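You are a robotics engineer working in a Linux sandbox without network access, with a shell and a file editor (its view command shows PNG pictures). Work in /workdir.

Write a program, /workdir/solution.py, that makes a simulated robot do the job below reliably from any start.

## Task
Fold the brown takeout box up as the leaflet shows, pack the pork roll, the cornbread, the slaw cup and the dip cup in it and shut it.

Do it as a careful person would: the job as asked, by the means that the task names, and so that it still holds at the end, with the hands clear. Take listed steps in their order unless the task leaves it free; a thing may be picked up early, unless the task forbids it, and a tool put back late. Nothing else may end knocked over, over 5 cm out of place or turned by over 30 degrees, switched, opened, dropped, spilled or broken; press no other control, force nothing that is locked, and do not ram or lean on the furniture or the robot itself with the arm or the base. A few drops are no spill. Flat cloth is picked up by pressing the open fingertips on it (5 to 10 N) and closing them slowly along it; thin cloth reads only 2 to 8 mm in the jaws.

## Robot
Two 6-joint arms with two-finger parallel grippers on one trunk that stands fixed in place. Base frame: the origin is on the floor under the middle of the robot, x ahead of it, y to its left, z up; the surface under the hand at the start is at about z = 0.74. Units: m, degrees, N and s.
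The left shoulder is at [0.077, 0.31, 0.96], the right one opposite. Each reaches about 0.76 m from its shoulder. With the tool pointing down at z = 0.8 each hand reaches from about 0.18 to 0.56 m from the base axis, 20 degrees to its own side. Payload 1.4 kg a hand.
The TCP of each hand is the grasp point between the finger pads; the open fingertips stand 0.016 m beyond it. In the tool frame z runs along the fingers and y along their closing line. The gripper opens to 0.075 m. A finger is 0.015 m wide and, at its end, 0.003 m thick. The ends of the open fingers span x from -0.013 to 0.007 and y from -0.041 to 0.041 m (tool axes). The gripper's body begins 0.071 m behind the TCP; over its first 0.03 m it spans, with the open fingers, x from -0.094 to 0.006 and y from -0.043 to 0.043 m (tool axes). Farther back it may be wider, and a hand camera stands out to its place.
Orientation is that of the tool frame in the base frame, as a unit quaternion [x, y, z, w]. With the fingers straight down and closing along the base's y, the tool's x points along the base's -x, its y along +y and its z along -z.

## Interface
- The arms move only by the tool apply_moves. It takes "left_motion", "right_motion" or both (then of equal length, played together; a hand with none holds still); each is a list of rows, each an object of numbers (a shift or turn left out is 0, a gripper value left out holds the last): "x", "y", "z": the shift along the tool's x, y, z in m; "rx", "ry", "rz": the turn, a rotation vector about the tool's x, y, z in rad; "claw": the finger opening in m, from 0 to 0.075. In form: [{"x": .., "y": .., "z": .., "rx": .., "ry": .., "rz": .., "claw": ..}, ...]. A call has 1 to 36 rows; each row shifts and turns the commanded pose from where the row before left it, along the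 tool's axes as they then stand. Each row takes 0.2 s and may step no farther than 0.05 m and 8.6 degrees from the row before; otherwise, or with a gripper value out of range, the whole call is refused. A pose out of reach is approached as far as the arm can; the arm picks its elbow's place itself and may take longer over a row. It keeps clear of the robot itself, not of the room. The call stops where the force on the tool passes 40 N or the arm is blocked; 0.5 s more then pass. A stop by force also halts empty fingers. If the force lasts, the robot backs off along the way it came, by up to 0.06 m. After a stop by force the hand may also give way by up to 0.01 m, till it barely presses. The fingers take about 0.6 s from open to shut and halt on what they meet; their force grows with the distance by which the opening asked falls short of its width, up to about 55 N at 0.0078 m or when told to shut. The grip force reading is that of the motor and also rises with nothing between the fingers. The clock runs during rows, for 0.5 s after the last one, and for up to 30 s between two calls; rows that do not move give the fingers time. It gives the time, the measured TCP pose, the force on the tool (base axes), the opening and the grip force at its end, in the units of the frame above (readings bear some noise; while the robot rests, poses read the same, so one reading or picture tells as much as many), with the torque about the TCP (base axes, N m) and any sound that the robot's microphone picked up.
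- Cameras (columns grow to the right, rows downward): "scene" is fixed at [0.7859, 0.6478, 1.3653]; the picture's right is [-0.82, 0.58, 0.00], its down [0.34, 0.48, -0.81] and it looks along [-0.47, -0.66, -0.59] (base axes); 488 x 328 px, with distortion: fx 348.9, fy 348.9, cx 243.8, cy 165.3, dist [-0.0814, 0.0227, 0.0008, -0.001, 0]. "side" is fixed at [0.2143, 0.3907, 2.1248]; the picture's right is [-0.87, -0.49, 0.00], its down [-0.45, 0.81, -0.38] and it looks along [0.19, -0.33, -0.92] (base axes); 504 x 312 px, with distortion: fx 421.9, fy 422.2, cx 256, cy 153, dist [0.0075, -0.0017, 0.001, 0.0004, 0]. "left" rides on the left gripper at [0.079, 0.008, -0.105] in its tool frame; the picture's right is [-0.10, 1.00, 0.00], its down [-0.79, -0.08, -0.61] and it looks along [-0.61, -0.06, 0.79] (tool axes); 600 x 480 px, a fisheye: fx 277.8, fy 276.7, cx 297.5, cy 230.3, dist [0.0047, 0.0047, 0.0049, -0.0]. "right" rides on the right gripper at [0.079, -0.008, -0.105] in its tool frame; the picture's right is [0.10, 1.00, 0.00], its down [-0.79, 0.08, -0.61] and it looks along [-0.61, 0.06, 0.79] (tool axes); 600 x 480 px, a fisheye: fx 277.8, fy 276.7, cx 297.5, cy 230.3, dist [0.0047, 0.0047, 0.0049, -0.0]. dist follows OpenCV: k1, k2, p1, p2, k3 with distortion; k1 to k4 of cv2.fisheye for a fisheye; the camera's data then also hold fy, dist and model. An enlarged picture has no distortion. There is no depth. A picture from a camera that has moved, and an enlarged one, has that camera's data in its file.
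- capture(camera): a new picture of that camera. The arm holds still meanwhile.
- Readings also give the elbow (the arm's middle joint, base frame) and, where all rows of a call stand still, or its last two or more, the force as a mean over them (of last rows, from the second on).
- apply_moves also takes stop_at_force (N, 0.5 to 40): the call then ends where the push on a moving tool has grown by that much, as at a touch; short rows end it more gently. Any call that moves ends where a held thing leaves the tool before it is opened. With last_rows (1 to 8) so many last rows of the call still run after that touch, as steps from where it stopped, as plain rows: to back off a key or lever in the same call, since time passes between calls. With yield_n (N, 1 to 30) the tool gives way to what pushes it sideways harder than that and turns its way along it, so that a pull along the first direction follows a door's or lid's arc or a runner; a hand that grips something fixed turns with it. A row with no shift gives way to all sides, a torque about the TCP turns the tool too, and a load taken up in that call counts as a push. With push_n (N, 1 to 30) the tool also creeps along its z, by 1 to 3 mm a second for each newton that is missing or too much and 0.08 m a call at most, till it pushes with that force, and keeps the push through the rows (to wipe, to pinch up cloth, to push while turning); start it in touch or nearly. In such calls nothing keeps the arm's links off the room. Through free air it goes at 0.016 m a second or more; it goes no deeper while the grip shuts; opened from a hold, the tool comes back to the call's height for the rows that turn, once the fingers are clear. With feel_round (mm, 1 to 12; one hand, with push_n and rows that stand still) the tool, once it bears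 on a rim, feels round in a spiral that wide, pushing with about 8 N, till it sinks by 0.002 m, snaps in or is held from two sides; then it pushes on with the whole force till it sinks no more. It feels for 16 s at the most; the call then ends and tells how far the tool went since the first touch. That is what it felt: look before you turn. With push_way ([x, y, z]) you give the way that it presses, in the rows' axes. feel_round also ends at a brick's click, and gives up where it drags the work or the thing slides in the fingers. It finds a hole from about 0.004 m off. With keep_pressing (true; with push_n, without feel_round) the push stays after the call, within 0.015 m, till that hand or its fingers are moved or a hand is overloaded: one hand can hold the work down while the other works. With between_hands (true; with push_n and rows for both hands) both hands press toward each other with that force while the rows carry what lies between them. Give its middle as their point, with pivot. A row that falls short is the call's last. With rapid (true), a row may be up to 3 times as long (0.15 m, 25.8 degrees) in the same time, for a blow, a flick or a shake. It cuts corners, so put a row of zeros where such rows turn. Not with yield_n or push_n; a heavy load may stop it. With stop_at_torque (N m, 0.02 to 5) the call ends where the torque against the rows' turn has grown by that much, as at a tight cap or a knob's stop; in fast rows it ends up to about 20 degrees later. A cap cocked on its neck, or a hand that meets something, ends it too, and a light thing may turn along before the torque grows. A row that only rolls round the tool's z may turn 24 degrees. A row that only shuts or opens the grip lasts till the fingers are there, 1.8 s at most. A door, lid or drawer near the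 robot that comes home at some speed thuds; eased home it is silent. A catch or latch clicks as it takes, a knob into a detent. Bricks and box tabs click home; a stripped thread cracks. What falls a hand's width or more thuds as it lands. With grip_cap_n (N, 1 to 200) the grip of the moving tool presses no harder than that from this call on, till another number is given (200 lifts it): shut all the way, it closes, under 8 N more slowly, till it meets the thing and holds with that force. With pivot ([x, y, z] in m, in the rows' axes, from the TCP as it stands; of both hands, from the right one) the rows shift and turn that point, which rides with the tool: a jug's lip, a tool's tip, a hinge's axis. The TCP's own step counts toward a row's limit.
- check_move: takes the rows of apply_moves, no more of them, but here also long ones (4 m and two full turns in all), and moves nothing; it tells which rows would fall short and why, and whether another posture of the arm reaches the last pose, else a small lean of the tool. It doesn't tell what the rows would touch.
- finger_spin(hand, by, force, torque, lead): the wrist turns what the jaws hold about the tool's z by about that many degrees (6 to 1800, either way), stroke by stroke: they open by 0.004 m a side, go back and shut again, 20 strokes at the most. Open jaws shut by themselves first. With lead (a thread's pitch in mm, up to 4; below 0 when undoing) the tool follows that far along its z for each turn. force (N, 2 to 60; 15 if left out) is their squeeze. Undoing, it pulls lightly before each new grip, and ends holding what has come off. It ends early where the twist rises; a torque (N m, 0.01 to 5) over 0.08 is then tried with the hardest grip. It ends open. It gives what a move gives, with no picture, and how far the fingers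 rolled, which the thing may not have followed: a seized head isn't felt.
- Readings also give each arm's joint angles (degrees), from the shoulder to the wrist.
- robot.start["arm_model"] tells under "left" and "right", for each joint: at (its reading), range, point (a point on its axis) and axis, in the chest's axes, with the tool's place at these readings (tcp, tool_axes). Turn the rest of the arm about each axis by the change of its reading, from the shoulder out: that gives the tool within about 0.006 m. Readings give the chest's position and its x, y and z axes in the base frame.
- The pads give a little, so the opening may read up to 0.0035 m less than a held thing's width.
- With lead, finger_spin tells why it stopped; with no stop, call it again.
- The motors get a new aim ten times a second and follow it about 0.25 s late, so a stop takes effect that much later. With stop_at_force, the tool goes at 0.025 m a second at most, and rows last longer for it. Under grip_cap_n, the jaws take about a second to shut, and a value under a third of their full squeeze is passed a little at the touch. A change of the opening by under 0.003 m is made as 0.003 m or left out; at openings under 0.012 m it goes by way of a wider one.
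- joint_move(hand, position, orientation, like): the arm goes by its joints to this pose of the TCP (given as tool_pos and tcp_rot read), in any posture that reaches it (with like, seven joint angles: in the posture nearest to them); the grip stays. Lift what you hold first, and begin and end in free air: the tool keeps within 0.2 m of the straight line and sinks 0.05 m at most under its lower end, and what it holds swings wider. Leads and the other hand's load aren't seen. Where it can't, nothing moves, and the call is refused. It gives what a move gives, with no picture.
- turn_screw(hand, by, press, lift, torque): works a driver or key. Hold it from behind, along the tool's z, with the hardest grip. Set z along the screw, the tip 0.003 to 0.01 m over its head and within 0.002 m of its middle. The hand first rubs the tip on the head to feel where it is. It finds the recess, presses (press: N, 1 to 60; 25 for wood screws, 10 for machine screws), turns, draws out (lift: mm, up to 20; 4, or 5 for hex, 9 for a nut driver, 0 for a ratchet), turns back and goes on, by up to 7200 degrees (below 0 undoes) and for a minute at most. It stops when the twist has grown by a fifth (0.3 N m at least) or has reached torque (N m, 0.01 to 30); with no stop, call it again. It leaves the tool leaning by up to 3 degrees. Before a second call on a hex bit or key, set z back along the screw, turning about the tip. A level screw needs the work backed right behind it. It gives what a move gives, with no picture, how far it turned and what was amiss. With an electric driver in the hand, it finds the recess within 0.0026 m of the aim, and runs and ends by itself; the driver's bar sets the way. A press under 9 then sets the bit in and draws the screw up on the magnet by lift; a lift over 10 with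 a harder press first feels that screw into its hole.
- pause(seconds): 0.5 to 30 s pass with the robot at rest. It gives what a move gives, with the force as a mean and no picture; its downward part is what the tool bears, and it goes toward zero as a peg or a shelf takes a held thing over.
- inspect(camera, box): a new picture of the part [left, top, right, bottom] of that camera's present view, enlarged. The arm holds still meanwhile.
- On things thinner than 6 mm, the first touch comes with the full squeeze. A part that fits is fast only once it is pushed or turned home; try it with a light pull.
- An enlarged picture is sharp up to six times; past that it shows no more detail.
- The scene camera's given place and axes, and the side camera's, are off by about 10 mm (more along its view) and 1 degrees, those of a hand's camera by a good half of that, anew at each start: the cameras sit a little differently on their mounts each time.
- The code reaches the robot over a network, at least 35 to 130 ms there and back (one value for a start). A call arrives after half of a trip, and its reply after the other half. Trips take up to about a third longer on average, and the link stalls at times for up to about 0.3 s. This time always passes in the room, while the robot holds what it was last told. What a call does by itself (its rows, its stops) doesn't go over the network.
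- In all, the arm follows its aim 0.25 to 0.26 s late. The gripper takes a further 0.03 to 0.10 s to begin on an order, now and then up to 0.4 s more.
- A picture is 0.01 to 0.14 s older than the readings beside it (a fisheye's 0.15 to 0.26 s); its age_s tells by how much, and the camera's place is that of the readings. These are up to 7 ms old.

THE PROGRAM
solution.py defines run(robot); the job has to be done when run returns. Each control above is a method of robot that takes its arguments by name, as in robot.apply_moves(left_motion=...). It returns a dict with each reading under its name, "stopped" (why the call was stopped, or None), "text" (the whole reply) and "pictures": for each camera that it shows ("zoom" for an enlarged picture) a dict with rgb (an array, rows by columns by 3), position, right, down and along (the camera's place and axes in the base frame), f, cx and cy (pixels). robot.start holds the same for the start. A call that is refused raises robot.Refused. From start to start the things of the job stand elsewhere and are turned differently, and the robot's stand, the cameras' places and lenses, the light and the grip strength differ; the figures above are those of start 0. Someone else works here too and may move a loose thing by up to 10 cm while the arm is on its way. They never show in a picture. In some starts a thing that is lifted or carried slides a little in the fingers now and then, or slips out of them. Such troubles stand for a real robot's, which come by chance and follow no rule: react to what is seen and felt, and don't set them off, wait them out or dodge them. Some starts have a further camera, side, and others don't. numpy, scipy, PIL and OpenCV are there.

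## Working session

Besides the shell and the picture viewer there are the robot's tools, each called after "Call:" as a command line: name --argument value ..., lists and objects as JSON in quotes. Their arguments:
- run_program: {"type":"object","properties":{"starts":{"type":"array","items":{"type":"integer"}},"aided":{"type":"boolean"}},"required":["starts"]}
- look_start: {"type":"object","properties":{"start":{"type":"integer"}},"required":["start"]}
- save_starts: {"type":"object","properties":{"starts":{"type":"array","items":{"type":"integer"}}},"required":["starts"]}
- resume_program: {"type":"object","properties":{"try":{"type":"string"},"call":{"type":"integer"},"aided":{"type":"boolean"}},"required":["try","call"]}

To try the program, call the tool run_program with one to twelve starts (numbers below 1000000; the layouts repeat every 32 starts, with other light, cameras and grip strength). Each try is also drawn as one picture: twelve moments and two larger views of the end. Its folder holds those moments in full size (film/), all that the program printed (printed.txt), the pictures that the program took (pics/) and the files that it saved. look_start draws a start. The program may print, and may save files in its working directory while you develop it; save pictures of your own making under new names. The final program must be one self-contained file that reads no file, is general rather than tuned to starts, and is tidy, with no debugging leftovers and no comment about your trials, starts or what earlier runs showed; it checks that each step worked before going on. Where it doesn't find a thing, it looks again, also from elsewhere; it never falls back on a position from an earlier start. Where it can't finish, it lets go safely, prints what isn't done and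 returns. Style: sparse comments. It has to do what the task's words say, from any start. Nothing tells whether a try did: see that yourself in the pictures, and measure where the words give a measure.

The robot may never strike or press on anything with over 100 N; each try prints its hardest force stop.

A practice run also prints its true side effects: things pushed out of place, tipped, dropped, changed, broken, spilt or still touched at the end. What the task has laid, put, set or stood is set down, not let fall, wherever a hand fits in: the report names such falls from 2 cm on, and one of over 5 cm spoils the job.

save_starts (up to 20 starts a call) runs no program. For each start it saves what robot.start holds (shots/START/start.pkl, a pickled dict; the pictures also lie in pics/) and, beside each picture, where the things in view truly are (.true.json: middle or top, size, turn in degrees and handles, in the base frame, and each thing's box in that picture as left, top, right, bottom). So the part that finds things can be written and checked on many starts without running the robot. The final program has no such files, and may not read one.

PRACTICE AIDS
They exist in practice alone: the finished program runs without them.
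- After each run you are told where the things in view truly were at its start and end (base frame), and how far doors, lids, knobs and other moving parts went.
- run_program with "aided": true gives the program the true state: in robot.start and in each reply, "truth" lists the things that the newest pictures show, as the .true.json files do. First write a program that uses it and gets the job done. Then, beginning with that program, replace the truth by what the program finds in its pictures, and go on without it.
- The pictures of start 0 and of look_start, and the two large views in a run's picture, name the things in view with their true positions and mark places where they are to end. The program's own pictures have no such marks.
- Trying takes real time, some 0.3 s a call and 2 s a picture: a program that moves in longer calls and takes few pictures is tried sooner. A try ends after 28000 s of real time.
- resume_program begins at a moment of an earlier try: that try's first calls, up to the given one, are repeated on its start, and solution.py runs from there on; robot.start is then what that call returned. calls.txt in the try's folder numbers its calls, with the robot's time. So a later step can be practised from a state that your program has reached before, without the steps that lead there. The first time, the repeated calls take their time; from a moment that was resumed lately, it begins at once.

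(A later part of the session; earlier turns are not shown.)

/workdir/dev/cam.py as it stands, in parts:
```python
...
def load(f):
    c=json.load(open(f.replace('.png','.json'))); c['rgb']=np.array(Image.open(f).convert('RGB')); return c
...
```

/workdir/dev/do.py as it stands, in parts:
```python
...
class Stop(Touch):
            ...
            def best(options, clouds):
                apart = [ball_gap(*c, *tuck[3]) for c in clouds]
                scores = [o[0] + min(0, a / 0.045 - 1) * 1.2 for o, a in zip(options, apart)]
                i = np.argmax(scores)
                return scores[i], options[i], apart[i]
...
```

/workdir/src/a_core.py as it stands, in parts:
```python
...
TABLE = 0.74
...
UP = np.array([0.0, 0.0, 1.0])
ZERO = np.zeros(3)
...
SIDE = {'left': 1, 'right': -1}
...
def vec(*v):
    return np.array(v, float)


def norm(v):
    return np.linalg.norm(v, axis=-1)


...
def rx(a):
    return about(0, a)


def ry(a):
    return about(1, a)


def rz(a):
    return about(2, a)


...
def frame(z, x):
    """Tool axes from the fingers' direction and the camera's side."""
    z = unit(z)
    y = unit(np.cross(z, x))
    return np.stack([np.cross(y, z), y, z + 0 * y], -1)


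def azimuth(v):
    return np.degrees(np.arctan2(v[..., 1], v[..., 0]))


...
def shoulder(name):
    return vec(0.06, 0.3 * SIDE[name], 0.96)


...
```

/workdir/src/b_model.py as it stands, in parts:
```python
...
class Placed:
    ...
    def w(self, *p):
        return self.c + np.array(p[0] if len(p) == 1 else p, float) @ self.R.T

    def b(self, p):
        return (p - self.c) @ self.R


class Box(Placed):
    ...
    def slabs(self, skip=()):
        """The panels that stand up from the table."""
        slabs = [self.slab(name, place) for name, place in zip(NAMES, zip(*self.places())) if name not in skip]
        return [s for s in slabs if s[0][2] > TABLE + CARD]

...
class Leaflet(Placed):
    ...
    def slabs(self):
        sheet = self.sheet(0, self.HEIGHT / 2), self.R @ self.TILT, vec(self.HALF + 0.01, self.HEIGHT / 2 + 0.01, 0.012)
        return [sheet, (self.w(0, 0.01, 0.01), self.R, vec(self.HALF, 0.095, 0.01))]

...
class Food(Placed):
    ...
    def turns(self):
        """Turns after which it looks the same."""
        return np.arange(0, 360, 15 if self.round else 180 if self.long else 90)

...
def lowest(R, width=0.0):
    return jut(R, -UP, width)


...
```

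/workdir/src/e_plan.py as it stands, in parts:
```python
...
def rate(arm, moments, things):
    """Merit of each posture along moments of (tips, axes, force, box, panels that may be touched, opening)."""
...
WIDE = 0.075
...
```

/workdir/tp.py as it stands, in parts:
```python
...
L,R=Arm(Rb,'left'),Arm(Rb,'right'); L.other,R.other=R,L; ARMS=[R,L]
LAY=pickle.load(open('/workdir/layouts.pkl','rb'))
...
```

```bash
cd /workdir; sed -n 150,241p dev/cal.py; cat tv.py tp.py fmap.py t.py; cat fmap4.txt | head -70
```

```text
            rows[0]['claw'] = self.claw = float(claw)
        self.goal, self.going = way[-1][:2], self.next_going
        if self.send(rows, **kw):
            self.cmd = end
        return not self.short

    def grip(self, claw, cap=200, hold=2):
        self.claw = float(claw)
        return self.send([{'claw': self.claw}] + [{} for _ in range(hold)], grip_cap_n=cap)

    def go(self, tip, R=None, force=(0, 0, 0), torque=(0, 0, 0), **kw):
        return self.path([(tip, self.goal[1] if R is None else R, force, torque)], **kw)

    def by(self, d, **kw):
        return self.go(self.goal[0] + d, **kw)

    def settle(self, n=3, tol=0.0015):
        for _ in range(n):
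            p, R = self.true(self.raw)
            if np.linalg.norm(self.goal[0] - p) < tol and np.linalg.norm(logm(self.goal[1] @ R.T)) < 0.015:
                break
            error = wrap(self.joints(*self.goal) - ik(self.name, *self.raw)[0])
            back = (error * self.going < 0) & (np.abs(error) > 0.1)
            self.bias = np.clip(self.bias + 0.9 * error * ~back, -2, 2)
            self.going = np.where(back, np.sign(error), self.going)
            self.go(*self.goal)


def together(a, way_a, b, way_b, step=0.03, turn=7.5, **kw):
    """Both hands pass their waypoints at the same moments."""
    pairs = (a, way_a), (b, way_b)
    for arm, way in pairs:
        arm.rows(way, step, turn)
    counts = np.maximum(a.counts, b.counts)
    (rows_a, end_a), (rows_b, end_b) = (arm.rows(way, step, turn, counts) for arm, way in pairs)
    a.goal, b.goal, a.going, b.going = way_a[-1][:2], way_b[-1][:2], a.next_going, b.next_going
    for i in range(0, len(rows_a), 36):
        r = a.robot.apply_moves(**{a.name + '_motion': rows_a[i:i + 36], b.name + '_motion': rows_b[i:i + 36]}, **kw)
        a.read(r)
        b.read(r)
        if notes(r): log('NOTE', notes(r))
        a.short = b.short = bool(r['stopped']) or 'out of reach' in r['text']
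        if a.short:
            a.cmd, b.cmd = a.raw, b.raw
            return False
    a.cmd, b.cmd = end_a, end_b
    return True


def take_view(arm, box, dbg=None):
    pic = arm.robot.capture(camera=arm.name)['pictures'][arm.name]
    q = arm.joints_of(pic)
    p, R = arm.camera(q)
    t, Rc, n, rms = fit_flat(pic, box.b(p), box.R.T @ R, dbg=dbg)
    if n >= 70:
        arm.views.append((q, t, Rc))
    if arm.width > 0.07:
        for y in (arm.width / 2 + 0.0013, -arm.width / 2 - 0.0013):
            g = arm.tip_pixel(pic, y, arm.cal)
            uv = fingertip(pic, g, g - arm.tip_pixel(pic, y, arm.cal, 0.01))
            if uv is not None:
                arm.tips.append((y, uv))
    arm.pic = {k: v for k, v in pic.items() if k != 'rgb'}
    return n


def calibrate(arms, box):
    n = len(CAL_SIGMA)
    start = vec(*box.c[:2], box.yaw)

    def residuals(x):
        b = Box(*(start + x[:3] * [0.02, 0.02, 3]))
        out = [x]
        for i, arm in enumerate(arms):
            cal = x[3 + i * n:3 + (i + 1) * n] * CAL_SIGMA
            tip = -arm.mount[0] @ arm.mount[1]
            for q, t, Rc in arm.views:
                p, R = arm.camera(q, cal)
                out += [(p + R @ tip - b.w(t + Rc @ tip)) / 0.0008, logm(R @ (b.R @ Rc).T) / 0.004]
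            for s in (1, -1):
                seen = [(y, *uv) for y, uv in arm.tips if y * s > 0]
                if seen:
                    y, u, v = np.median(seen, 0)
                    out.append((arm.tip_pixel(arm.pic, y, cal) - [u, v]) / 0.3)
        return np.concatenate(out)

    x = least_squares(residuals, np.r_[0, 0, 0, np.concatenate([a.cal / CAL_SIGMA for a in arms])], max_nfev=6).x
    fit = least_squares(residuals, x, loss='soft_l1', f_scale=2, max_nfev=8)
    box.set(*(start + fit.x[:3] * [0.02, 0.02, 3]))
    for i, arm in enumerate(arms):
        arm.cal = fit.x[3 + i * n:3 + (i + 1) * n] * CAL_SIGMA
    return np.sqrt(np.mean(fit.fun[len(x):] ** 2))
import pickle,glob,time,sys
for f in ('a_core','b_model','c_see'): exec(open(f'/workdir/src/{f}.py').read())
from lay import things
from mont import mont
np.set_printoptions(suppress=True,linewidth=200,precision=3)
STARTS=sorted(int(p.split('/')[1]) for p in glob.glob('shots/*/start.pkl'))
def start_shots(n,cams=None):
    d=pickle.load(open(f'shots/{n}/start.pkl','rb')); C=[];r=[]
    for a in ('left','right'):
        R=Rot.from_quat(d[a+'_tcp_rot']).as_matrix(); q=ik(a,np.array(d[a+'_tool_pos'])+R@TIP,R)[0]
        c,rr=screen(a,q,d[a+'_gripper_width']); C.append(c); r.append(rr)
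    balls=np.concatenate(C),np.concatenate(r)
    return {c:Shot(p,told_pose(p),(0.01,0.07) if c in('left','right') else (0.012,0.02),balance(p),balls,TRUNK) for c,p in d['pictures'].items() if not cams or c in cams}
def draw(s,Ps=(),cols=((0,255,0),(255,0,0),(0,255,255),(255,0,255),(255,255,0))):
    im=np.clip(s.rgb,0,255).astype(np.uint8); im[np.isnan(s.veil)]=im[np.isnan(s.veil)]*[0.5,0.5,1]+0
    for P,c in zip(Ps,cols):
        for p in s.uv(P):
            if np.abs(p).max()<2000: cv2.circle(im,(int(p[0]*8),int(p[1]*8)),9,c,-1,cv2.LINE_AA,shift=3)
    return im
import pickle,glob,time,sys
for f in ('a_core','b_model','c_see','d_arm','e_plan'): exec(compile(open(f'/workdir/src/{f}.py').read(),f,'exec'))
np.set_printoptions(suppress=True,linewidth=200,precision=2)
class Rb: start=pickle.load(open('/workdir/shots/17/start.pkl','rb'))
L,R=Arm(Rb,'left'),Arm(Rb,'right'); L.other,R.other=R,L; ARMS=[R,L]
LAY=pickle.load(open('/workdir/layouts.pkl','rb'))
EARS=['near back ear','far back ear','near front ear','far front ear']
WALLS={'near':89,'far':89}; ST_E=WALLS|dict.fromkeys(EARS,85); ST_F=ST_E|{'front':90,'top':81,'inner':98,'near front ear':90,'far front ear':90}
ST_W=ST_F|{'near wing':95,'far wing':95}; ST_L=ST_W|{'flap':66}
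OPS={'near':(wall_job,{'near':18}),'far':(wall_job,{'near':89,'far':18})}
OPS|={e:(ear_job,WALLS) for e in EARS}
OPS|={'top':(front_job,ST_E|{'top':22}),'near wing':(wing_job,ST_F|{'near wing':18}),'far wing':(wing_job,ST_F|{'near wing':95,'far wing':18}),'flap':(flap_job,ST_W|{'flap':18}),'lid':(lid_job,ST_L)}
def op(name,pose,things):
    job,st=OPS[name]; sw,spots,load=job(Box(*pose,st),name); p=plan_pair(ARMS,sw,spots,things,load)
    return (p[0][0],p[0][1].name[0]) if p else (-1,'-')
import os; os.environ['OMP_NUM_THREADS']=os.environ['OPENBLAS_NUM_THREADS']='1'
from lay2 import *
n=int(sys.argv[1]); l=LAY[n]; things=Leaflet(*l['leaflet']).slabs(); out=open(f'fmap{n}.txt','w')
us,vs,ds=eval(sys.argv[2])
NIPS={'near':({},(-.04,0,.04),.011),'far':({'near':89},(-.04,0,.04),.011),'top':(ST_E,(-.02,0,.02),.009),'near wing':(ST_F,(-.02,0,.02),.011),'far wing':(ST_F|{'near wing':95},(-.02,0,.02),.011),'flap':(ST_W,(-.02,0,.02),.011)}
print('u v d |',*OPS,'| nips',*NIPS,file=out,flush=True)
for v in vs:
  for d in ds:
    for u in us:
        pose=pose_of(l,u,v,d); r=[op(k,pose,things) for k in OPS]
        nb=[plan_bite(ARMS,Box(*pose,st),k,things,al,be) for k,(st,al,be) in NIPS.items()]
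        print('%5.2f %.2f %3d |'%(u,v,d),*['%3.0f%s'%(max(s,0)*100,h) for s,h in r],'|',*['%3.0f%s'%(max(b[0],0)*100,b[1].name[0]) for b in nb],file=out,flush=True)
from tv import *
LAY=pickle.load(open('layouts.pkl','rb')); np.set_printoptions(precision=1)
t0=time.time()
for n in STARTS[:36]:
    o=things(n); sh=start_shots(n); L=list(sh.values()); b=find_blank(L); sh=dict(zip(sh,L))
    t=o['brown takeout box']; dy=wrap(t['yaw']-b.yaw); out=[]
    L=[sh[k] for k in ('scene','side') if k in sh]; done=[]
    for name in ('cornbread','slaw cup','dip cup','pork roll'):
        f=LAY[n%32]['foods'][name]; c=b.c+rz(-dy)@(vec(*f[:2],TABLE)-vec(*t['centre'][:2],TABLE))
        g=find_food(name,L,b.w(0,-0.3,0),0.35,done)
        if g:
            per=g.turns()[1]; out.append('%s %4.0f %3.0f f%.2f s%3.0f'%(name[0],norm(g.c-c)*1000,0 if g.round else (g.yaw-f[2]+dy+per/2)%per-per/2,*g.fit))
            if name=='cornbread':
                for s in L: s.hide(g.slabs())
        else: out.append(name[0]+' none'+' '*15)
    print(n,len(L),' | '.join(out),file=sys.stderr)
print(time.time()-t0,file=sys.stderr)
u v d | near far near back ear far back ear near front ear far front ear top near wing far wing flap lid | nips near far top near wing far wing flap
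 0.05 0.30   0 |   0-  64r   0-  15r  87l  84r  87l   0-   0-   0-   0- |   0r  96r  62r   0r   0r   0r
 0.15 0.30   0 |  78l  74r   0-  77r  89l  83r  96l   0-  65r   0-  92r |  87r 100r  62r   0r   3r   0r
 0.25 0.30   0 |  82l  66r   2l  86r  88l  39r  95l   0-  71r   0-  93r | 100r 100r  62l   0r  63r   0r
 0.35 0.30   0 |  83l  65r  81r  85r  86l   0-  86l  64l  79r  76r  93r |  91r  85r  62l   0r 100r  12r
 0.45 0.30   0 |  42l  61r  85r  86r  75l   0-   0-  80l  80r  79r  19r |  75r  69r  26l  98r 100r  87l
 0.05 0.30 -12 |  31l  76r   0-   0-  87l  85r  89l   0-   0-   0-   0- |   0r  96r  62r   0r   0r   0r
 0.15 0.30 -12 |  81l  77r   0-  69r  89l  84r  94l   0-   0r   0-  37r |  96r 100r  62r   0r   0r   0l
 0.25 0.30 -12 |  84l  80r  40l  84r  87l  56r  92l   0-  67r   0-  93r | 100r 100r  62l   0r   0r   0l
 0.35 0.30 -12 |  84l  79r  84r  85r  80l   0-   0-  67l  81r   0-  93r |  85r  91r  26l   0r  93r   0r
 0.45 0.30 -12 |  53l  65r  85r  85r  58l   0-   0-  80l  82r  78r  30r |  73l  75r   0r  89r 100r  51r
 0.05 0.30  12 |   0-  60r   0-  61r  88l  84r  57l   0-   0-   0-  22r |   0r  96r  34r   0r   0r   0r
 0.15 0.30  12 |  56l  62r   0-  83r  89l  77r  97l   0-  64r   0-  92r |  70r 100r  62r   0r   0r   0r
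 0.25 0.30  12 |  79l  60r   9r  84r  89l  69l  96l   0-  36r  70r  93r | 100r  96r  62l   0r  39r   0r
 0.35 0.30  12 |  81l  65r  85r  83r  88l   7l  93l  59l  44r  79r  93r |  85r  80r  62l  75r  10r  32r
 0.45 0.30  12 |  30l  11r  85r  86r  82l   0-  51l  78l   0-  81r  30r |  75r   0r  40l 100r   8r  80r
 0.05 0.35   0 |  51l   0-   0-  56r  88l  82r  96l   0-   0-   0-  81r |  55r   0r  62r   0r   6r   0r
 0.15 0.35   0 |  78l   0-   0-  71r  89l  70r  95l   0-  63r   0-  90r |  96r  14r  62r   0r   0r   0r
 0.25 0.35   0 |  83l   0-  77r  83r  88l  31r  92l   0-  31r   0r  91r | 100r   0r  62l   0r  14r   0r
 0.35 0.35   0 |  82l   0-  86r  82r  80l   0-   0-  75l  16r  78r  91r |  85r   0r  26l  75r   0r  26r
 0.45 0.35   0 |  37l   0-  84r  80r  61l   0-   0-  81l   0-  81r  28r |  75r   0r   0l 100r   0r  87l
 0.05 0.35 -12 |  59l   0-   0-  61r  88l  77r  94l   0-   0-   0-   0- |  85r   6r  62r   0r   0r   0r
 0.15 0.35 -12 |  82l   0-   0-  76r  88l  56r  86l   0-  58r   0-  89r | 100r  28r  62l   0r   0r   0r
 0.25 0.35 -12 |  84l   0-  78l  83r  80l   0-   0-   0-  78r   0-  91r | 100r   5r  26l   0r  63r   0r
 0.35 0.35 -12 |  83l   0-  86r  86r  65l   0-   0-  79l  80r  62r  91r |  85r   0r   0l  41r 100r   1r
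 0.45 0.35 -12 |  30l   0-  83r  83r  37l   0-   0-  81l  80r  80r   0- |  69r   0r   0r 100r 100r  92l
 0.05 0.35  12 |   0-   0-   0-  72r  88l  83r  96l   0-   0-   0-  87r |   0r  27r  45l   0r   0r  12r
 0.15 0.35  12 |  62l   0-   0-  77r  89l  71r  96l   0-  57r  50r  90r |  96r   0r  62r   0r   0r   0r
 0.25 0.35  12 |  81l   0-  80r  77r  88l  16r  95l   0r   0-  77r  92r |  96r   0r  62l   0r   0r   0r
 0.35 0.35  12 |  81l   0-  85r  66r  87l   0-  92l  74l   0-  79r  89r |  85r   0r  62l 100r   0r  98r
 0.45 0.35  12 |  30l   0-  85r  33r  74l   0-   0-  80l   0-  80r  29r |  69r   0r  26l  98r   0r  84r
```

View /workdir/start0/pics/000_scene.png

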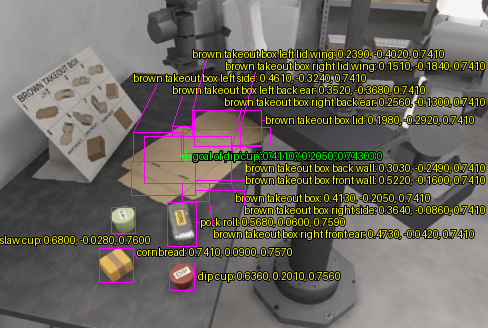

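View /workdir/start0/pics/000_side.png

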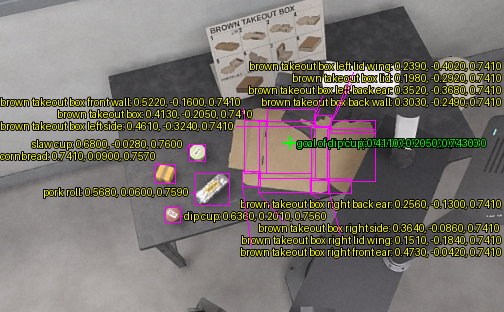

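```bash
cd /workdir; ls runs/072_start17 runs/081_start17; for r in 072 081 025; do f=$(ls runs/${r}_start17/*.py 2>/dev/null | head -1); [ -n "$f" ] && { echo "== $f"; sed -n '/^def run/,$p' $f; }; done; cat runs/072_start17/log.txt | cut -c1-200; head -5 runs/072_start17/calls.txt; tail -3 runs/072_start17/calls.txt; cat lay.py lay2.py
```

```text
runs/072_start17:
calls.txt
film
film.png
log.txt
pics
printed.txt
s7.pkl
solution.py

runs/081_start17:
calls.txt
film
film.png
log.txt
pics
printed.txt
s10.pkl
s11.pkl
s_tuck.pkl
solution.py
== runs/072_start17/solution.py
def run(robot):
    H,L,R,B=resume(robot,'/workdir/runs/070_start17/s6.pkl'); HIDE.update(('lbe','rbe','rs','rfe'))
    arm,holder=L,R; H.anchor,H.counter=holder.pos,np.zeros(3)
    try:
        tip,Rr=arm.goal
        H.T.take(arm.last)
        tip=arm.pos
        for f,cap in ((14,40),(18,15),(18,15),(18,8)):
            arm.path([(tip,Rr,-UP*f,ZERO,0.0,8)],grip_cap_n=cap)
            log(f,cap,(arm.pos-tip)@B.R*1000,arm.force,arm.width,arm.last['left_finger_force'],tstr(arm.last))
        arm.path([(tip,Rr,-UP*3,ZERO,0.0,3)],grip_cap_n=15); log(tstr(arm.last))
        H.unpin(holder)
        best=-9,
        mine=H.balls(arm)
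        for x in (-0.05,-0.07,-0.085):
            P=B.w(x,-0.0915+0.005,0.057)
            Rs=postures('right',P); tips=P+UP*lowest(Rs)[:,None]
            s=rate(holder,[(tips+UP*0.02,Rs,ZERO,B,CHAIN+('far','far front ear'),0),(tips,Rs,-UP*15,B,CHAIN+('far','far front ear'),0)],H.things)
            q=holder.joints(tips,Rs); asked=loaded('right',q,-UP*15)
            g=np.minimum(ball_gap(*coarse(*body('right',q)),*mine),ball_gap(*coarse(*body('right',asked)),*mine))
            s=np.minimum(s,g/0.04)-0.2*(1+Rs[:,2,2]); i=np.argmax(s)
            if s[i]>best[0]: best=s[i],tips[i],Rs[i],g[i]
        _,P,Q,g=best; log('best',best[0],B.b(P),Q[:,2]@B.R,Q[:,0]@B.R,g)
        H.travel(holder,P+UP*0.03,Q); holder.go(P+UP*0.008); holder.settle()
        for f in (3,7,11,15,19):
            holder.path([(P,Q,-UP*f*holder.bearable((P,Q,-UP*f,ZERO)),ZERO,None,4)])
            log(f,(holder.pos-P)@B.R*1000,holder.force,tstr(holder.last))
        robot.capture(camera='right')
        holder.go(P+UP*0.03); log('up',tstr(holder.last))
        arm.path([(tip,Rr,ZERO,ZERO,0.045,5),(tip+UP*0.06,Rr)],grip_cap_n=200); log('open',tstr(arm.last))
        log(tstr(robot.pause(seconds=3)))
        keep(H,'s7')
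        robot.capture(camera=arm.name); robot.capture(camera=holder.name)
    except (Failed,AssertionError) as e:
        log('FAIL',e)
    robot.capture(camera='scene')
== runs/081_start17/solution.py
def run(robot):
    H,L,R,B=resume(robot,'/workdir/runs/074_start17/s9.pkl'); HIDE.update(('lbe','rbe','rs','rfe','lfe','ls','top','iw','fw'))
    try:
        for n,top in (('near wing',165),('far wing',165),('flap',108)):
            H.lift(n,(-.02,0,.02))
            spots=[B.w(x,y,CARD) for x in (-.04,0,.04) for y in (.17,.2,.23)[n=='flap':]]
            H.fold([tuck_sweep(B,n,a,top) for a in (-.02,0,.02)],spots,load=12,hold=2)
        keep(H,'s10')
        boxes=[B]+[B.bent({'back':a,'lid':a/10}) for a in (10,20,32,45,58)]
        n='near wing'
        spots=[B.w(-0.058,y,CARD) for y in (-.02,-.035)]
        arm,holder,haul,Q=H.pair([Haul(boxes,n,vec(0.028,al,0),(n,),sw) for sw in (0.8,1) for al in (-.03,-.01)],spots,10,('right',))
        first=haul.touches[0]
        arm.go(first.P+first.away*0.012); arm.settle(2); arm.go(first.P); arm.grip(0,8,hold=1)
        log('w',arm.width)
        for t in haul.touches[1:]:
            H.braced(arm,holder,[(t.P,t.turn@Q,t.box.hinge('lid')[1]@vec(0.5,0,1),ZERO,None,2)])
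        log(tstr(robot.pause(seconds=5)))
        H.braced(arm,holder,[(t.P,t.turn@Q) for t in haul.touches[-2:1:-1]]); log('back',tstr(arm.last))
        tip,Q=arm.goal
        arm.path([(tip,Q,ZERO,ZERO,0.03,3),(tip-Q[:,2]*0.05,Q)],grip_cap_n=200)
        log(H.T.take(arm.last)); H.park(arm); H.unpin(holder); H.park(holder); H.T.look()
        keep(H,'s11')
        shut(H)
    except (Failed,AssertionError,ValueError) as e:
        log('FAIL',e); keep(H,'s_fail')
    robot.capture(camera='scene'); robot.capture(camera='side')
== runs/025_start17/solution.py
def run(robot):
    L,R=Arm(robot,'left'),Arm(robot,'right'); tb=truth(robot.start)['box']; B=Box(*tb['centre'][:2],tb['yaw']); rng=np.random.default_rng(0)
    park(L); park(R)
    for a in (R,L):
        k=0; h=a.name
        while k<8:
            t=B.w(rng.uniform(-0.06,0.12),rng.uniform(-0.2,0.2),rng.uniform(0.05,0.14))
            az=azimuth(t-shoulder(h))
            Rr=frame(lean(az+rng.uniform(-90,90),rng.uniform(0,45)),hor(az+180+rng.uniform(-90,90)))
            if not feasible(h,t,Rr): continue
            if k==0: a.go([t[0],t[1],0.93],Rr)
            a.go(t,Rr,hold=1); log(take_view(a,B)); k+=1
        a.go([*a.pos[:2],0.93]); park(a)
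    t0=time.time(); log('rms',calibrate([L,R],B),B.c*1000,B.yaw,time.time()-t0)
    for a in (L,R): log(len(a.views),len(a.tips),a.cal/CAL_SIGMA)
    robot.capture(camera='scene')
    save_state([L,R],B,'cal')
14 40 [ 0.5 -1.  -2.7] [-4.6  3.8 17.4] 0.0092 33.6 [405 -244 175] fw=90 iw=110 ls=90 top=70
18 15 [ 1.8 -1.9 -5.2] [-3.5  4.3 19.2] 0.0098 18.3 [405 -244 175] fw=90 iw=101 ls=90 top=79
NOTE left heard: click, click
18 15 [ 1.8 -1.9 -5.3] [-2.8  2.6 19.9] 0.0098 18.3 [405 -244 175] fw=90 iw=101 ls=90 top=79
18 8 [  2.8  -1.8 -16.2] [ 0.4 -0.7 15.1] 0.0106 10.2 [405 -243 175] fw=90 iw=99 ls=90 top=81
[405 -243 175] fw=90 iw=99 ls=90 top=81
best 0.9603429077667622 [-0.1 -0.1  0.1] [ 0.1 -0.5 -0.9] [ 0.5  0.8 -0.4] 0.040290453
3 [-0.6  1.7 -1.2] [-5.6 -1.   3.6] [404 -244 174] fw=90 iw=99 ls=90 top=81
7 [ 0.2  1.7 -1.6] [-5.5 -1.   8.1] [404 -244 174] fw=90 iw=99 ls=90 top=81
11 [-0.1  2.3 -2. ] [-4.9  0.3 11.7] [404 -244 174] fw=90 iw=99 ls=90 top=81
15 [ 0.1  2.8 -2.1] [-3.1 -0.4 16.2] [404 -244 174] fw=90 iw=99 ls=90 top=81
19 [ 0.6  3.3 -2.4] [-0.3 -0.5 20.1] [404 -244 174] fw=90 iw=99 ls=90 top=81
up [404 -244 174] fw=90 iw=99 lfe=90 ls=90 top=81
open [404 -245 174] fw=90 iw=98 lfe=90 ls=90 top=81
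[404 -245 174] fw=90 iw=98 lfe=90 ls=90 top=81
1 1.6 s apply_moves
2 4.0 s apply_moves
3 7.7 s apply_moves
4 9.5 s apply_moves
5 9.6 s capture
399 716.3 s capture
400 716.4 s capture
401 716.5 s capture
import json,glob,pickle,numpy as np,cv2
exec(open('dev/core.py').read())
HALF=np.array([(0,-202),(95.9,-202),(99,-145.5),(142.3,-147.7),(152.5,-128),(154.4,88.8),(152.5,128),(142.3,147.7),(97.2,150.7),(124,169),(141.5,200.4),(141.5,293.3),(97.2,310.2),(80,362),(0,362)])/1000
OUT=np.r_[HALF,HALF[-2:0:-1]*[-1,1]]
def things(n):
    o={}
    for f in glob.glob(f'shots/{n}/pics/*.true.json')+glob.glob(f'shots/{n}/*.true.json'):
        d=json.load(open(f)); d=d if isinstance(d,list) else d.get('things',d)
        for t in d: o.setdefault(t['name'],t)
    return o
if __name__=='__main__':
    import sys; sys.path.insert(0,'dev'); import cam
    tiles=[]
    for n in range(31):
        o=things(n); b=o['brown takeout box']; c=np.array(b['centre'][:2]); yaw=b['yaw']%360
        print(n,c,yaw,[(k[:4],(np.round((np.array(o[k]['centre'][:2])-c)@rz(yaw)[:2,:2]*100).astype(int)).tolist()) for k in ('pork roll','cornbread','slaw cup','dip cup') if k in o])
        cm=cam.load(glob.glob(f'shots/{n}/pics/*side.png')[0]); res=0.004
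        im=cam.ortho(cm,(0,0),180,(-0.95,0.05),(-0.7,0.7),res,0.74).copy()
        px=lambda p:(int((0.7-p[1])/res),int((0.95-p[0])/res))
        cv2.polylines(im,[np.array([px(c+rz(yaw)[:2,:2]@p) for p in OUT])],True,(255,255,0),1)
        for s in (1,-1): cv2.circle(im,px((0.06,0.3*s)),4,(255,0,0),-1)
        tiles.append(im)
    from mont import mont
    mont(tiles[:30],'m2.png',6,1.0,[str(i) for i in range(30)])
from tp import *
def tf(l):
    o=l['outs'][0]; k=np.argmin([ (oo[0]) for oo in l['outs']]); o=l['outs'][k]
    V=-o; U=np.cross(UP,V); return U,V,-l['reach'][k]
def tp_(l,p):
    U,V,e=tf(l); return np.array([p[0]*U[0]+p[1]*U[1],p[0]*V[0]+p[1]*V[1]])
def pose_of(l,u,v,dy=0):
    U,V,e=tf(l); c=U*u+V*v; return (c[0],c[1],azimuth(-V)%360+dy)
if __name__=='__main__':
  for n,l in sorted(LAY.items(),key=lambda kv:(round(azimuth(tf(kv[1])[1])/45),tf(kv[1])[2])):
    U,V,e=tf(l); lf=Leaflet(*l['leaflet']); a,b=lf.sheet(-.21,0),lf.sheet(.21,0)
    end=[r for o,r in zip(l['outs'],l['reach']) if o@U>0.9]
    print(n,'T' if V[1]<-.5 else 'S','e %.3f end %.2f'%(e,end[0] if end else 9),'box',tp_(l,l['box']),'%.0f'%wrap(l['box'][2]-azimuth(-V)),'leaf',tp_(l,a),tp_(l,b),' '.join('%s%.2f,%.2f'%(k[0],*tp_(l,f)) for k,f in l['foods'].items()))
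```

```bash
cd /workdir; cat runs/081_start17/log.txt | cut -c1-170 | tail -60; python3 - <<'E'
import pickle
d=pickle.load(open('shots/17/start.pkl','rb'))
for k,v in d.items():
    if k!='pictures': print(k,str(v)[:150])
for k,p in d['pictures'].items(): print(k,{a:(b if a!='rgb' else b.shape) for a,b in p.items()})
L=pickle.load(open('layouts.pkl','rb')); print(L[17])
E
```

```text
   far wing 148 err [-3.4  0.3 -1.5] push [ 5.2  2.1 -1. ] pin [-1.4  0. ] [382 32 -180] lw=144 rw=95
   far wing 165 err [-6.2  0.1  1.2] push [ 3.8  1.6 -2. ] pin [-0.2  0.8] [382 32 -180] lw=159 rw=95
   far wing 165 err [-5.4  0.6 -0.4] push [ 4.7  2.3 -1.2] pin [-0.2  0.5] [382 32 -180] lw=162 rw=95
held [382 32 -180] lw=162 rw=95
LOOK [382 32 -180] lw=94 rw=95
NIP flap 1 right 0.98 [-20.   0.  -1.  40.] level -2.0
   press A (-10.7 -2.7 3.5) B (66.2 -2.9 1.2) phi -1.7 w 75.0 F [ 1. -1. 10.] [382 32 -180] 1
   close 7 A (-9.3 -1.6 3.5) B (42.8 -1.7 1.2) phi -2.5 w 50.1 F [ 0. -0.  9.] [382 29 -179] 1
   top 0 A (-11.7 -4.3 3.6) B (25.2 -4.5 34.2) phi 39.7 w 45.9 F [ 1. -4. 17.] [382 29 -179] 48
slipped [382 29 -179] flap=21 lw=94 rw=95
LOOK [382 29 -179] flap=21 lw=94 rw=95
plan 0.83 right flap [75. 88. 88.] z [-0.  -0.6 -0.8] x [ 1. -0. -0.] pin [  0. 200.] [-0.2  0.3 -0.9] t 2
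   flap 21 err [-0.8 -6.4  1.7] push [-0.1 -3.6 -0. ] pin [1.6 3.7] [382 29 -179] flap=26 lw=94 rw=95
   flap 33 err [-0.9  2.6 -4.6] push [-0.3 -4.1  0.1] pin [1.5 3.2] [382 29 -179] flap=29 lw=94 rw=95
   flap 33 err [-0.9 -0.8 -0.3] push [-0.2 -4.6 -0. ] pin [1.6 3.6] [382 29 -179] flap=36 lw=94 rw=95
   flap 45 err [-0.8  1.4 -3.8] push [ 0.1 -2.7  2.1] pin [1.7 2.8] [382 29 -179] flap=44 lw=94 rw=95
   flap 65 err [-0.5  2.6 -2.1] push [-0.2 -2.4  3.4] pin [1.4 1.9] [382 29 -179] flap=63 lw=94 rw=95
   flap 65 err [-0.6  0.6 -1.4] push [-0.2 -3.1  3.5] pin [1.3 2.4] [382 29 -179] flap=67 lw=94 rw=95
   flap 79 err [-0.8 -0.6 -1.8] push [ 0.  -3.2  4.1] pin [1.5 2.7] [382 29 -179] flap=83 lw=94 rw=95
   flap 94 err [0.3 0.  1.3] push [-0.1 -4.   2.7] pin [1.4 2.8] [382 29 -179] flap=98 lw=94 rw=95
   flap 108 err [ 3.1 -4.4  2.4] push [-0.5 -3.3  1.4] pin [1.4 2.8] [382 29 -179] flap=117 lw=94 rw=95
held [382 29 -179] flap=118 lw=94 rw=95
LOOK [382 29 -179] flap=66 lw=94 rw=95
plan 0.91 right near wing [ 48. 100.  92.] z [ 0.1  0.  -1. ] x [0. 1. 0.] pin [-58. -35.] [ 0.2  0.3 -0.9] t 1
w 0.0028
[382 30 -179] flap=66 lid=4 rw=94
back [383 29 -179] flap=66 lid=4 rw=95
[383 29 -179] bw=19 flap=66 rw=95
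LOOK [383 29 -179] bw=19 flap=66 lw=94 rw=95
SHUT 0.82 49.133205 right 0.8529373366796396 [-0.2 -0.6 -0.8] 0.9699155169608485 [ 0.   0.3 -0.9] [1.  0.1 0.1] [ 40.  -18.5  52.5] [  0.  -78.4  60.4]
   lid 31 3 err [-2.5 -1.3  4.2] push [ 0.3 -1.2  0.3] pin [0. 0.] [383 29 -179] bw=33 flap=66 lid=2 lw=94 rw=95
   lid 44 4 err [1.1 0.3 0.5] push [ 0.3 -1.7  0.1] pin [0. 0.] [383 29 -179] bw=44 flap=66 lid=5 lw=94 rw=95
   lid 57 6 err [1.5 0.4 2.3] push [-0.2 -2.8 -1.6] pin [0. 0.] [383 29 -179] bw=56 flap=66 lid=8 lw=94 rw=95
   lid 70 7 err [0.6 0.9 1.7] push [-0.9 -2.9 -1.7] pin [0. 0.] [383 29 -179] bw=69 flap=66 lid=9 lw=94 rw=95
   lid 83 8 err [0.6 0.  2.3] push [-0.7 -2.8 -2.1] pin [0. 0.] [383 29 -179] bw=83 flap=66 lid=9 lw=94 rw=95
   lid 89 10 err [ 0.1 -0.6 -1.4] push [-0.3 -3.1 -3.7] pin [0. 0.] [383 29 -179] bw=90 flap=66 lid=9 lw=94 rw=95
   lid 90 25 err [-2.   0.2  3. ] push [-0.3 -3.6 -5. ] pin [0. 0.] [383 29 -179] bw=90 flap=66 lid=24 lw=94 rw=95
   lid 90 40 err [-2.1 -7.6  9. ] push [-0.5 -3.9 -7.2] pin [0. 0.] [383 29 -179] bw=90 flap=66 lid=39 lw=94 rw=95
   lid 90 55 err [-1.4 -2.   2.6] push [-0.5 -4.  -7.9] pin [0. 0.] [383 29 -179] bw=90 flap=66 lid=54 lw=94 rw=95
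   lid 90 67 err [-0.2 -1.2 -0.3] push [-0.5 -3.8 -8.1] pin [0. 0.] [383 29 -179] bw=90 flap=66 lid=67 lw=94 rw=95
  tuck 67 66 B [ 0.5 -2.  -0.2] [ 0.3  0.6 -2.2] A [1.3 3.1 3.3] [-0.  -0.4 -1.5] [383 29 -179] bw=90 flap=68 lid=66 rw=95
  tuck 67 76 B [ 0.6  7.3 -1.9] [-0.2  0.8 -0.8] A [ 1.1 -1.2  4.5] [-0.8 -3.9 -6.2] [383 29 -179] bw=85 flap=80 lid=71 rw=95
  tuck 67 86 B [-0.5  1.8 -2.8] [ 0.1 -0.3  0.8] A [ 0.6 -1.7  2.5] [-1.  -4.5 -6.8] [383 29 -179] bw=85 flap=79 lid=72 rw=95
  tuck 67 95 B [ 0.6  2.7 -0.1] [ 0.2  1.3 -0.1] A [-2.2 -3.8  2.7] [-0.5 -4.  -6.5] [383 29 -179] bw=85 flap=80 lid=72 rw=95
  tuck 67 105 B [ 0.4 -1.2  1.2] [ 0.1  2.4 -0.7] A [-3.2 -2.5  3. ] [-0.3 -3.4 -5.6] [383 28 -179] bw=85 flap=82 lid=72 rw=95
  tuck 71 105 B [-0.5  2.3  2.4] [ 0.1  2.3 -1.1] A [-1.9 -2.3  3.6] [-0.4 -5.3 -8.2] [383 26 -180] bw=86 flap=86 lid=75 rw=95
  tuck 75 103 B [-1.2  2.9  2.8] [ 0.1  1.4 -1.1] A [-1.5 -1.7  2.2] [-0.3 -5.4 -8.6] [383 24 -180] bw=86 flap=86 lid=78 rw=95
  tuck 79 100 B [-1.6  1.9  5.1] [ 0.   1.5 -2.9] A [-1.4 -1.3  9.5] [ -1.1  -8.  -12.3] [383 24 -180] bw=88 flap=88 lid=76 rw=95
free [383 24 -180] bw=89 flap=88 lid=76 rw=95
press [383 24 -180] bw=88 flap=40 lid=88 lw=94 rw=95
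press [383 24 -180] bw=90 flap=28 lid=87 lw=94 rw=95
[383 24 -180] bw=90 flap=23 lid=87 lw=94 rw=95
up 0.004 [383 24 -180] bw=90 flap=44 lid=82 lw=94 rw=95
up 0.012 [383 24 -180] bw=89 flap=44 lid=79 lw=94 rw=95
up 0.03 [383 24 -180] bw=86 flap=44 lid=74 lw=94 rw=95
up 0.06 [383 24 -180] bw=84 flap=44 lid=64 lw=94 rw=95
[383 24 -180] bw=51 flap=44 lid=53 lw=94 rw=95
[383 24 -180] bw=51 flap=44 lid=53 lw=94 rw=95
[383 24 -180] bw=51 flap=44 lid=53 lw=94 rw=95
LOOK [383 24 -180] bw=51 flap=44 lid=53 lw=94 rw=95
stopped None
text t: 0.0
left_tool_pos: [0.3374, 0.5119, 0.9534]
left_tcp_rot: [-0.002, 1.0, 0.009, 0.003]
left_wrist_force: [-0.4, -0.2, 0.8]
left_wrist_torque: [0.03,
t 0.0
left_tool_pos [0.3374, 0.5119, 0.9534]
left_tcp_rot [-0.002, 1.0, 0.009, 0.003]
left_wrist_force [-0.4, -0.2, 0.8]
left_wrist_torque [0.03, 0.01, 0.02]
left_gripper_width 0.075
left_finger_force 0.0
left_joint angles [-33.1, 24.4, 0.0, 80.8, 73.9, 90.7, -32.9]
left_elbow [0.168, 0.3711, 1.1999]
right_tool_pos [0.2917, -0.1564, 0.995]
right_tcp_rot [-0.002, 1.0, -0.001, -0.01]
right_wrist_force [0.0, -0.6, -0.4]
right_wrist_torque [0.02, -0.03, 0.07]
right_gripper_width 0.075
right_finger_force 0.1
right_joint angles [27.3, 9.5, 0.0, 91.1, 80.5, 89.6, 27.2]
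right_elbow [0.1161, -0.2712, 1.2201]
chest position [-0.0001, 0.0002, 0.9598]
chest axes [[1.0, 0.0, 0.0], [0.0, 1.0, 0.0], [0.0, 0.0, 1.0]]
arm_model {'left': {'at': [-33.14, 24.43, 0.0, 80.79, 73.93, 90.69, -32.92], 'range': [[-148.0, 173.0], [-88.0, 118.0], [0.0, 0.0], [2.0, 175.0], [-88.0, 88.0],
scene {'position': array([-0.01  , -0.7373,  1.5349]), 'right': array([ 0.7598, -0.6502,  0.    ]), 'down': array([-0.4898, -0.5723, -0.6577]), 'along': array([ 0.4276,  0.4997, -0.7533]), 'f': 371.1, 'cx': 243.8, 'cy': 165.3, 'fy': 371.1, 'dist': array([-0.0814,  0.0227,  0.0008, -0.001 ,  0.    ]), 'model': 'radial', 'age_s': 0.091, 'rgb': (328, 488, 3)}
right {'position': array([ 0.2152, -0.1653,  1.101 ]), 'right': array([-9.950e-02,  9.951e-01, -4.000e-04]), 'down': array([0.7988, 0.0801, 0.5963]), 'along': array([ 0.5933,  0.059 , -0.8028]), 'f': 277.8, 'cx': 297.5, 'cy': 230.3, 'fy': 276.7, 'dist': array([ 0.0047,  0.0047,  0.0049, -0.    ]), 'model': 'fisheye', 'age_s': 0.213, 'rgb': (480, 600, 3)}
left {'position': array([0.2584, 0.5165, 1.0561]), 'right': array([0.0941, 0.9954, 0.0184]), 'down': array([ 0.7838, -0.0854,  0.6151]), 'along': array([ 0.6139, -0.0434, -0.7883]), 'f': 277.8, 'cx': 297.5, 'cy': 230.3, 'fy': 276.7, 'dist': array([ 0.0047,  0.0047,  0.0049, -0.    ]), 'model': 'fisheye', 'age_s': 0.189, 'rgb': (480, 600, 3)}
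side {'position': array([ 0.1799, -0.0529,  1.9093]), 'right': array([ 0.2608, -0.9654,  0.    ]), 'down': array([-0.9449, -0.2553, -0.2048]), 'along': array([ 0.1977,  0.0534, -0.9788]), 'f': 399.5, 'cx': 256.0, 'cy': 153.0, 'fy': 399.8, 'dist': array([ 0.0075, -0.0017,  0.001 ,  0.0004,  0.    ]), 'model': 'radial', 'age_s': 0.083, 'rgb': (312, 504, 3)}
{'box': array([  0.41713394,  -0.21040507, 175.72682878]), 'leaflet': array([  0.76291046,  -0.2183525 , -94.1356062 ]), 'outs': array([[-1.0000000e+00,  1.2246468e-16,  0.0000000e+00],
       [ 6.1232340e-17,  1.0000000e+00,  0.0000000e+00],
       [ 1.0000000e+00, -1.2246468e-16, -0.0000000e+00]]), 'reach': array([-0.23413394,  0.32177684,  0.93413394]), 'foods': {'pork roll': (0.495, 0.037, -2.0), 'cornbread': (0.349, 0.072, 54.0), 'slaw cup': (0.577, 0.185, -172.0), 'dip cup': (0.459, 0.211, 15.0)}}
```

```bash
cd /workdir; cat > t3.py <<'E'
from lay2 import *
def grips(f):
    grid = np.meshgrid(f.turns(), np.arange(-30, 76, 5.0), (0, -12, 12, -24, 24) if f.long else (0,-10,10,-20,20), (0, -0.02, 0.02, -0.04, 0.04) if f.long else (0,))
    turn, pitch, side, along = (a.ravel() for a in grid)
    Rs = rz(turn) @ rx(side) @ ry(-pitch) @ frame(-UP, vec(-1, 0, 0))
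    low = 0.008 + lowest(Rs, f.size[1] + 0.012)
    depth = np.clip(f.size[2] * 0.55 - low, 0.004, 0.01)
    tips = np.multiply.outer(along, vec(1, 0, 0)) + Rs[..., 2] * [1, 1, 0] * depth[:, None] + UP * np.maximum(low, f.size[2] * 0.3)[:, None]
    return tips, Rs, np.abs(pitch) / 250 + np.abs(side) / 80 + np.abs(along) * 8, np.c_[pitch,side,along*100]
for n,l in sorted(LAY.items()):
    F={k:Food(k,*v) for k,v in l['foods'].items()}; box=Box(*l['box']); out=[]
    for k,f in F.items():
        things=Leaflet(*l['leaflet']).slabs()+[s for g in F.values() if g is not f for s in g.slabs()]
        tips,Rs,flaw,info=grips(f); best=(-9,)
        for arm in ARMS:
            P,Q=f.w(tips),f.R@Rs
            m=rate(arm,[(P+UP*z,Q,ZERO,box,(),min(WIDE,f.size[1]+.022)) for z in (0,0.025)],things); i=np.argmax(m-flaw)
            if m[i]-flaw[i]>best[0]: best=m[i]-flaw[i],arm.name[0],norm((f.c-shoulder(arm.name))[:2]),info[i]
        out.append('%s %5.2f %s %.2f %-14s'%(k[0],best[0],best[1],min(norm((f.c-shoulder(a))[:2]) for a in SIDE),best[3].astype(int)))
    print(n,*out)
E
python3 t3.py
```

```text
0 p  0.85 l 0.56 [  0 -12   0]  c -2.16 l 0.71 [ 65 -20   0]  s  0.68 r 0.68 [50 10  0]     d  0.88 l 0.58 [30  0  0]    
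1 p  1.00 l 0.47 [0 0 0]        c  0.88 l 0.58 [30  0  0]     s  0.79 l 0.65 [45  0  0]     d  1.00 l 0.46 [0 0 0]       
2 p  1.00 l 0.27 [0 0 0]        c  1.00 r 0.34 [0 0 0]        s  0.94 l 0.53 [-15   0   0]  d  1.00 l 0.38 [0 0 0]       
3 p  1.00 l 0.47 [0 0 0]        c  0.90 l 0.55 [25  0  0]     s  0.68 l 0.66 [50 10  0]     d  0.90 r 0.57 [25  0  0]    
4 p  0.70 l 0.58 [  0 -24   0]  c -1.74 l 0.70 [50 20  0]     s  1.00 l 0.51 [0 0 0]        d  0.55 l 0.68 [ 50 -20   0] 
5 p  1.00 l 0.33 [0 0 0]        c  1.00 r 0.33 [0 0 0]        s  0.86 l 0.61 [35  0  0]     d  1.00 l 0.46 [0 0 0]       
6 p  0.73 l 0.61 [ 30 -12   0]  c  0.86 l 0.59 [35  0  0]     s  0.26 r 0.70 [ 50 -20   0]  d  1.00 l 0.49 [0 0 0]       
7 p  0.37 r 0.67 [ 40 -12   4]  c  0.90 l 0.55 [25  0  0]     s  0.98 r 0.51 [-5  0  0]     d  0.90 r 0.57 [25  0  0]    
8 p  1.00 l 0.50 [0 0 0]        c  0.86 l 0.60 [35  0  0]     s  0.57 l 0.67 [ 45 -20   0]  d  0.55 r 0.69 [50 20  0]    
9 p  1.00 l 0.35 [0 0 0]        c  1.00 l 0.27 [0 0 0]        s  0.90 l 0.55 [25  0  0]     d  1.00 l 0.37 [0 0 0]       
10 p  0.64 l 0.61 [ 15 -24   0]  c  0.82 r 0.64 [40  0  0]     s  0.92 r 0.54 [20  0  0]     d  1.00 r 0.45 [0 0 0]       
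11 p  1.00 l 0.51 [0 0 0]        c  0.59 l 0.65 [ 40 -20   0]  s  0.86 l 0.59 [35  0  0]     d  0.86 r 0.60 [35  0  0]    
12 p  0.95 l 0.51 [10  0  0]     c  0.86 l 0.58 [35  0  0]     s  0.55 l 0.69 [50 20  0]     d  1.00 l 0.38 [0 0 0]       
13 p  1.00 l 0.33 [0 0 0]        c  1.00 r 0.32 [0 0 0]        s  0.90 l 0.57 [25  0  0]     d  0.88 l 0.59 [30  0  0]    
14 p  1.00 l 0.46 [0 0 0]        c  0.86 l 0.61 [35  0  0]     s  0.70 r 0.66 [45 10  0]     d  1.00 l 0.37 [0 0 0]       
15 p  0.84 l 0.54 [40  0  0]     c  1.00 l 0.45 [0 0 0]        s  0.90 r 0.56 [25  0  0]     d  0.68 r 0.67 [ 50 -10   0] 
16 p -0.10 l 0.73 [ 55 -24   4]  c  0.28 l 0.68 [50 20  0]     s  0.84 l 0.62 [40  0  0]     d  0.92 l 0.55 [20  0  0]    
17 p  0.94 l 0.51 [15  0  0]     c  1.00 r 0.37 [0 0 0]        s  0.96 l 0.53 [-10   0   0]  d  1.00 l 0.41 [0 0 0]       
18 p  0.74 l 0.59 [-25 -12   0]  c  1.00 r 0.37 [0 0 0]        s  1.00 l 0.46 [0 0 0]        d  1.00 l 0.32 [0 0 0]       
19 p  1.00 r 0.43 [0 0 0]        c  0.92 l 0.55 [20  0  0]     s  1.00 l 0.47 [0 0 0]        d  1.00 l 0.36 [0 0 0]       
20 p  0.88 l 0.58 [30  0  0]     c -0.81 l 0.69 [50  0  0]     s  1.00 l 0.50 [0 0 0]        d  0.88 l 0.58 [30  0  0]    
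21 p  1.00 l 0.41 [0 0 0]        c  1.00 l 0.47 [0 0 0]        s  0.96 l 0.53 [-10   0   0]  d  0.86 r 0.60 [35  0  0]    
22 p  0.96 l 0.49 [10  0  0]     c  0.98 l 0.37 [5 0 0]        s  0.84 r 0.63 [40  0  0]     d  0.88 r 0.58 [30  0  0]    
23 p  1.00 l 0.41 [0 0 0]        c  0.92 l 0.53 [20  0  0]     s  1.00 r 0.34 [0 0 0]        d  1.00 l 0.45 [0 0 0]       
24 p  1.00 l 0.47 [0 0 0]        c  0.55 l 0.65 [ 45 -20   0]  s  0.84 r 0.63 [40  0  0]     d  1.00 r 0.34 [0 0 0]       
25 p  0.84 r 0.59 [40  0  0]     c -0.06 l 0.71 [55 20  0]     s  1.00 l 0.46 [0 0 0]        d  0.84 l 0.63 [40  0  0]    
26 p  0.94 l 0.51 [15  0  0]     c  1.00 l 0.44 [0 0 0]        s  1.00 r 0.46 [0 0 0]        d  1.00 l 0.36 [0 0 0]       
27 p  1.00 l 0.46 [0 0 0]        c  0.73 l 0.62 [ 35 -10   0]  s  1.00 l 0.46 [0 0 0]        d  1.00 l 0.39 [0 0 0]       
28 p  1.00 l 0.47 [0 0 0]        c  0.90 l 0.56 [25  0  0]     s  0.68 r 0.66 [45 10  0]     d  0.90 r 0.56 [25  0  0]    
29 p  0.70 l 0.58 [ 0 24  0]     c  1.00 r 0.43 [0 0 0]        s  0.94 r 0.53 [-15   0   0]  d  0.90 r 0.56 [25  0  0]    
30 p  1.00 l 0.45 [0 0 0]        c  1.00 r 0.39 [0 0 0]        s  0.88 l 0.59 [30  0  0]     d  1.00 l 0.34 [0 0 0]       
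31 p  0.56 l 0.65 [35 24  0]     c  0.84 l 0.64 [40  0  0]     s  1.00 l 0.46 [0 0 0]        d  1.00 l 0.38 [0 0 0]       
```

```bash
cd /workdir; cat > t4.py <<'E'
from lay2 import *
box=Box(0,-3,0)
for z0 in (0.006,0.012):
  for side in (0,10,20,30):
    out=[]
    for turn in range(-50,51,10):
        r,pitch=(a.ravel() for a in np.meshgrid(np.arange(0.6,0.77,0.002),np.arange(30,80,1.5)))
        Rs=rz(turn)@rx(side)@ry(-pitch)@frame(-UP,vec(-1,0,0))
        tips=shoulder('left')*[1,1,0]+np.outer(r,(1,0,0))+UP*(TABLE+np.maximum(z0+lowest(Rs,0.075),0.012))[:,None]
        m=rate(L,[(tips,Rs,ZERO,box,(),WIDE)],[])
        ok=m>0.36
        i=np.argmax(r*ok); out.append('%.3f/%2.0f/%2.0f'%(r[i]*ok[i],pitch[i],(tips[i,2]-TABLE)*1000))
    print(z0,side,*out)
for n in (0,4,6,16,20,25):
    for k,v in LAY[n]['foods'].items():
        f=Food(k,*v); d={a:(norm((f.c-shoulder(a))[:2]).round(3),round((f.yaw-azimuth(f.c-shoulder(a))+f.turns()[1]/2)%f.turns()[1]-f.turns()[1]/2)) for a in SIDE}
        if min(x[0] for x in d.values())>.67: print(n,k,d)
E
python3 t4.py; ls runs/073_start17/pics | head -40
```

```text
0.006 0 0.632/51/12 0.656/51/12 0.674/51/12 0.688/51/12 0.694/51/12 0.698/51/12 0.694/51/12 0.688/51/12 0.674/51/12 0.656/51/12 0.632/51/12
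0.006 10 0.666/52/18 0.684/52/18 0.696/52/18 0.704/52/18 0.706/52/18 0.702/52/18 0.694/52/18 0.680/52/18 0.660/52/18 0.636/52/18 0.604/52/18
0.006 20 0.696/56/24 0.710/56/24 0.720/56/24 0.722/56/24 0.720/56/24 0.710/56/24 0.696/56/24 0.678/56/24 0.652/56/24 0.620/56/24 0.000/30/22
0.006 30 0.720/57/30 0.730/57/30 0.736/57/30 0.734/57/30 0.726/57/30 0.714/57/30 0.696/57/30 0.670/57/30 0.640/57/30 0.602/57/30 0.000/30/28
0.012 0 0.636/52/17 0.660/52/17 0.680/52/17 0.692/52/17 0.700/52/17 0.702/52/17 0.700/52/17 0.692/52/17 0.680/52/17 0.660/52/17 0.636/52/17
0.012 10 0.670/56/24 0.690/56/24 0.704/56/24 0.712/56/24 0.714/56/24 0.712/56/24 0.704/56/24 0.690/56/24 0.670/56/24 0.644/56/24 0.614/56/24
0.012 20 0.698/57/30 0.714/57/30 0.722/57/30 0.726/57/30 0.724/57/30 0.716/57/30 0.702/57/30 0.682/57/30 0.658/57/30 0.626/57/30 0.000/30/28
0.012 30 0.722/60/36 0.734/58/36 0.742/60/36 0.742/60/36 0.734/60/36 0.722/60/36 0.706/60/36 0.682/60/36 0.652/60/36 0.614/60/36 0.000/30/34
0 cornbread {'left': (np.float64(0.713), 28), 'right': (np.float64(0.785), -19)}
0 slaw cup {'left': (np.float64(0.701), 6), 'right': (np.float64(0.677), -1)}
4 cornbread {'left': (np.float64(0.697), -29), 'right': (np.float64(0.852), 17)}
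4 dip cup {'left': (np.float64(0.682), -7), 'right': (np.float64(0.775), 5)}
6 slaw cup {'left': (np.float64(0.724), 3), 'right': (np.float64(0.697), -2)}
16 pork roll {'left': (np.float64(0.731), 2), 'right': (np.float64(0.749), -45)}
16 cornbread {'left': (np.float64(0.682), -42), 'right': (np.float64(0.846), 3)}
20 cornbread {'left': (np.float64(0.685), -11), 'right': (np.float64(0.794), 32)}
25 cornbread {'left': (np.float64(0.714), -31), 'right': (np.float64(0.707), 9)}
464_right.json
464_right.png
472_right.json
472_right.png
484_right.json
484_right.png
490_right.json
490_right.png
501_left.json
501_left.png
508_left.json
508_left.png
519_right.json
519_right.png
526_right.json
526_right.png
536_left.json
536_left.png
545_left.json
545_left.png
555_right.json
555_right.png
563_right.json
563_right.png
570_scene.json
570_scene.png
571_side.json
571_side.png
```

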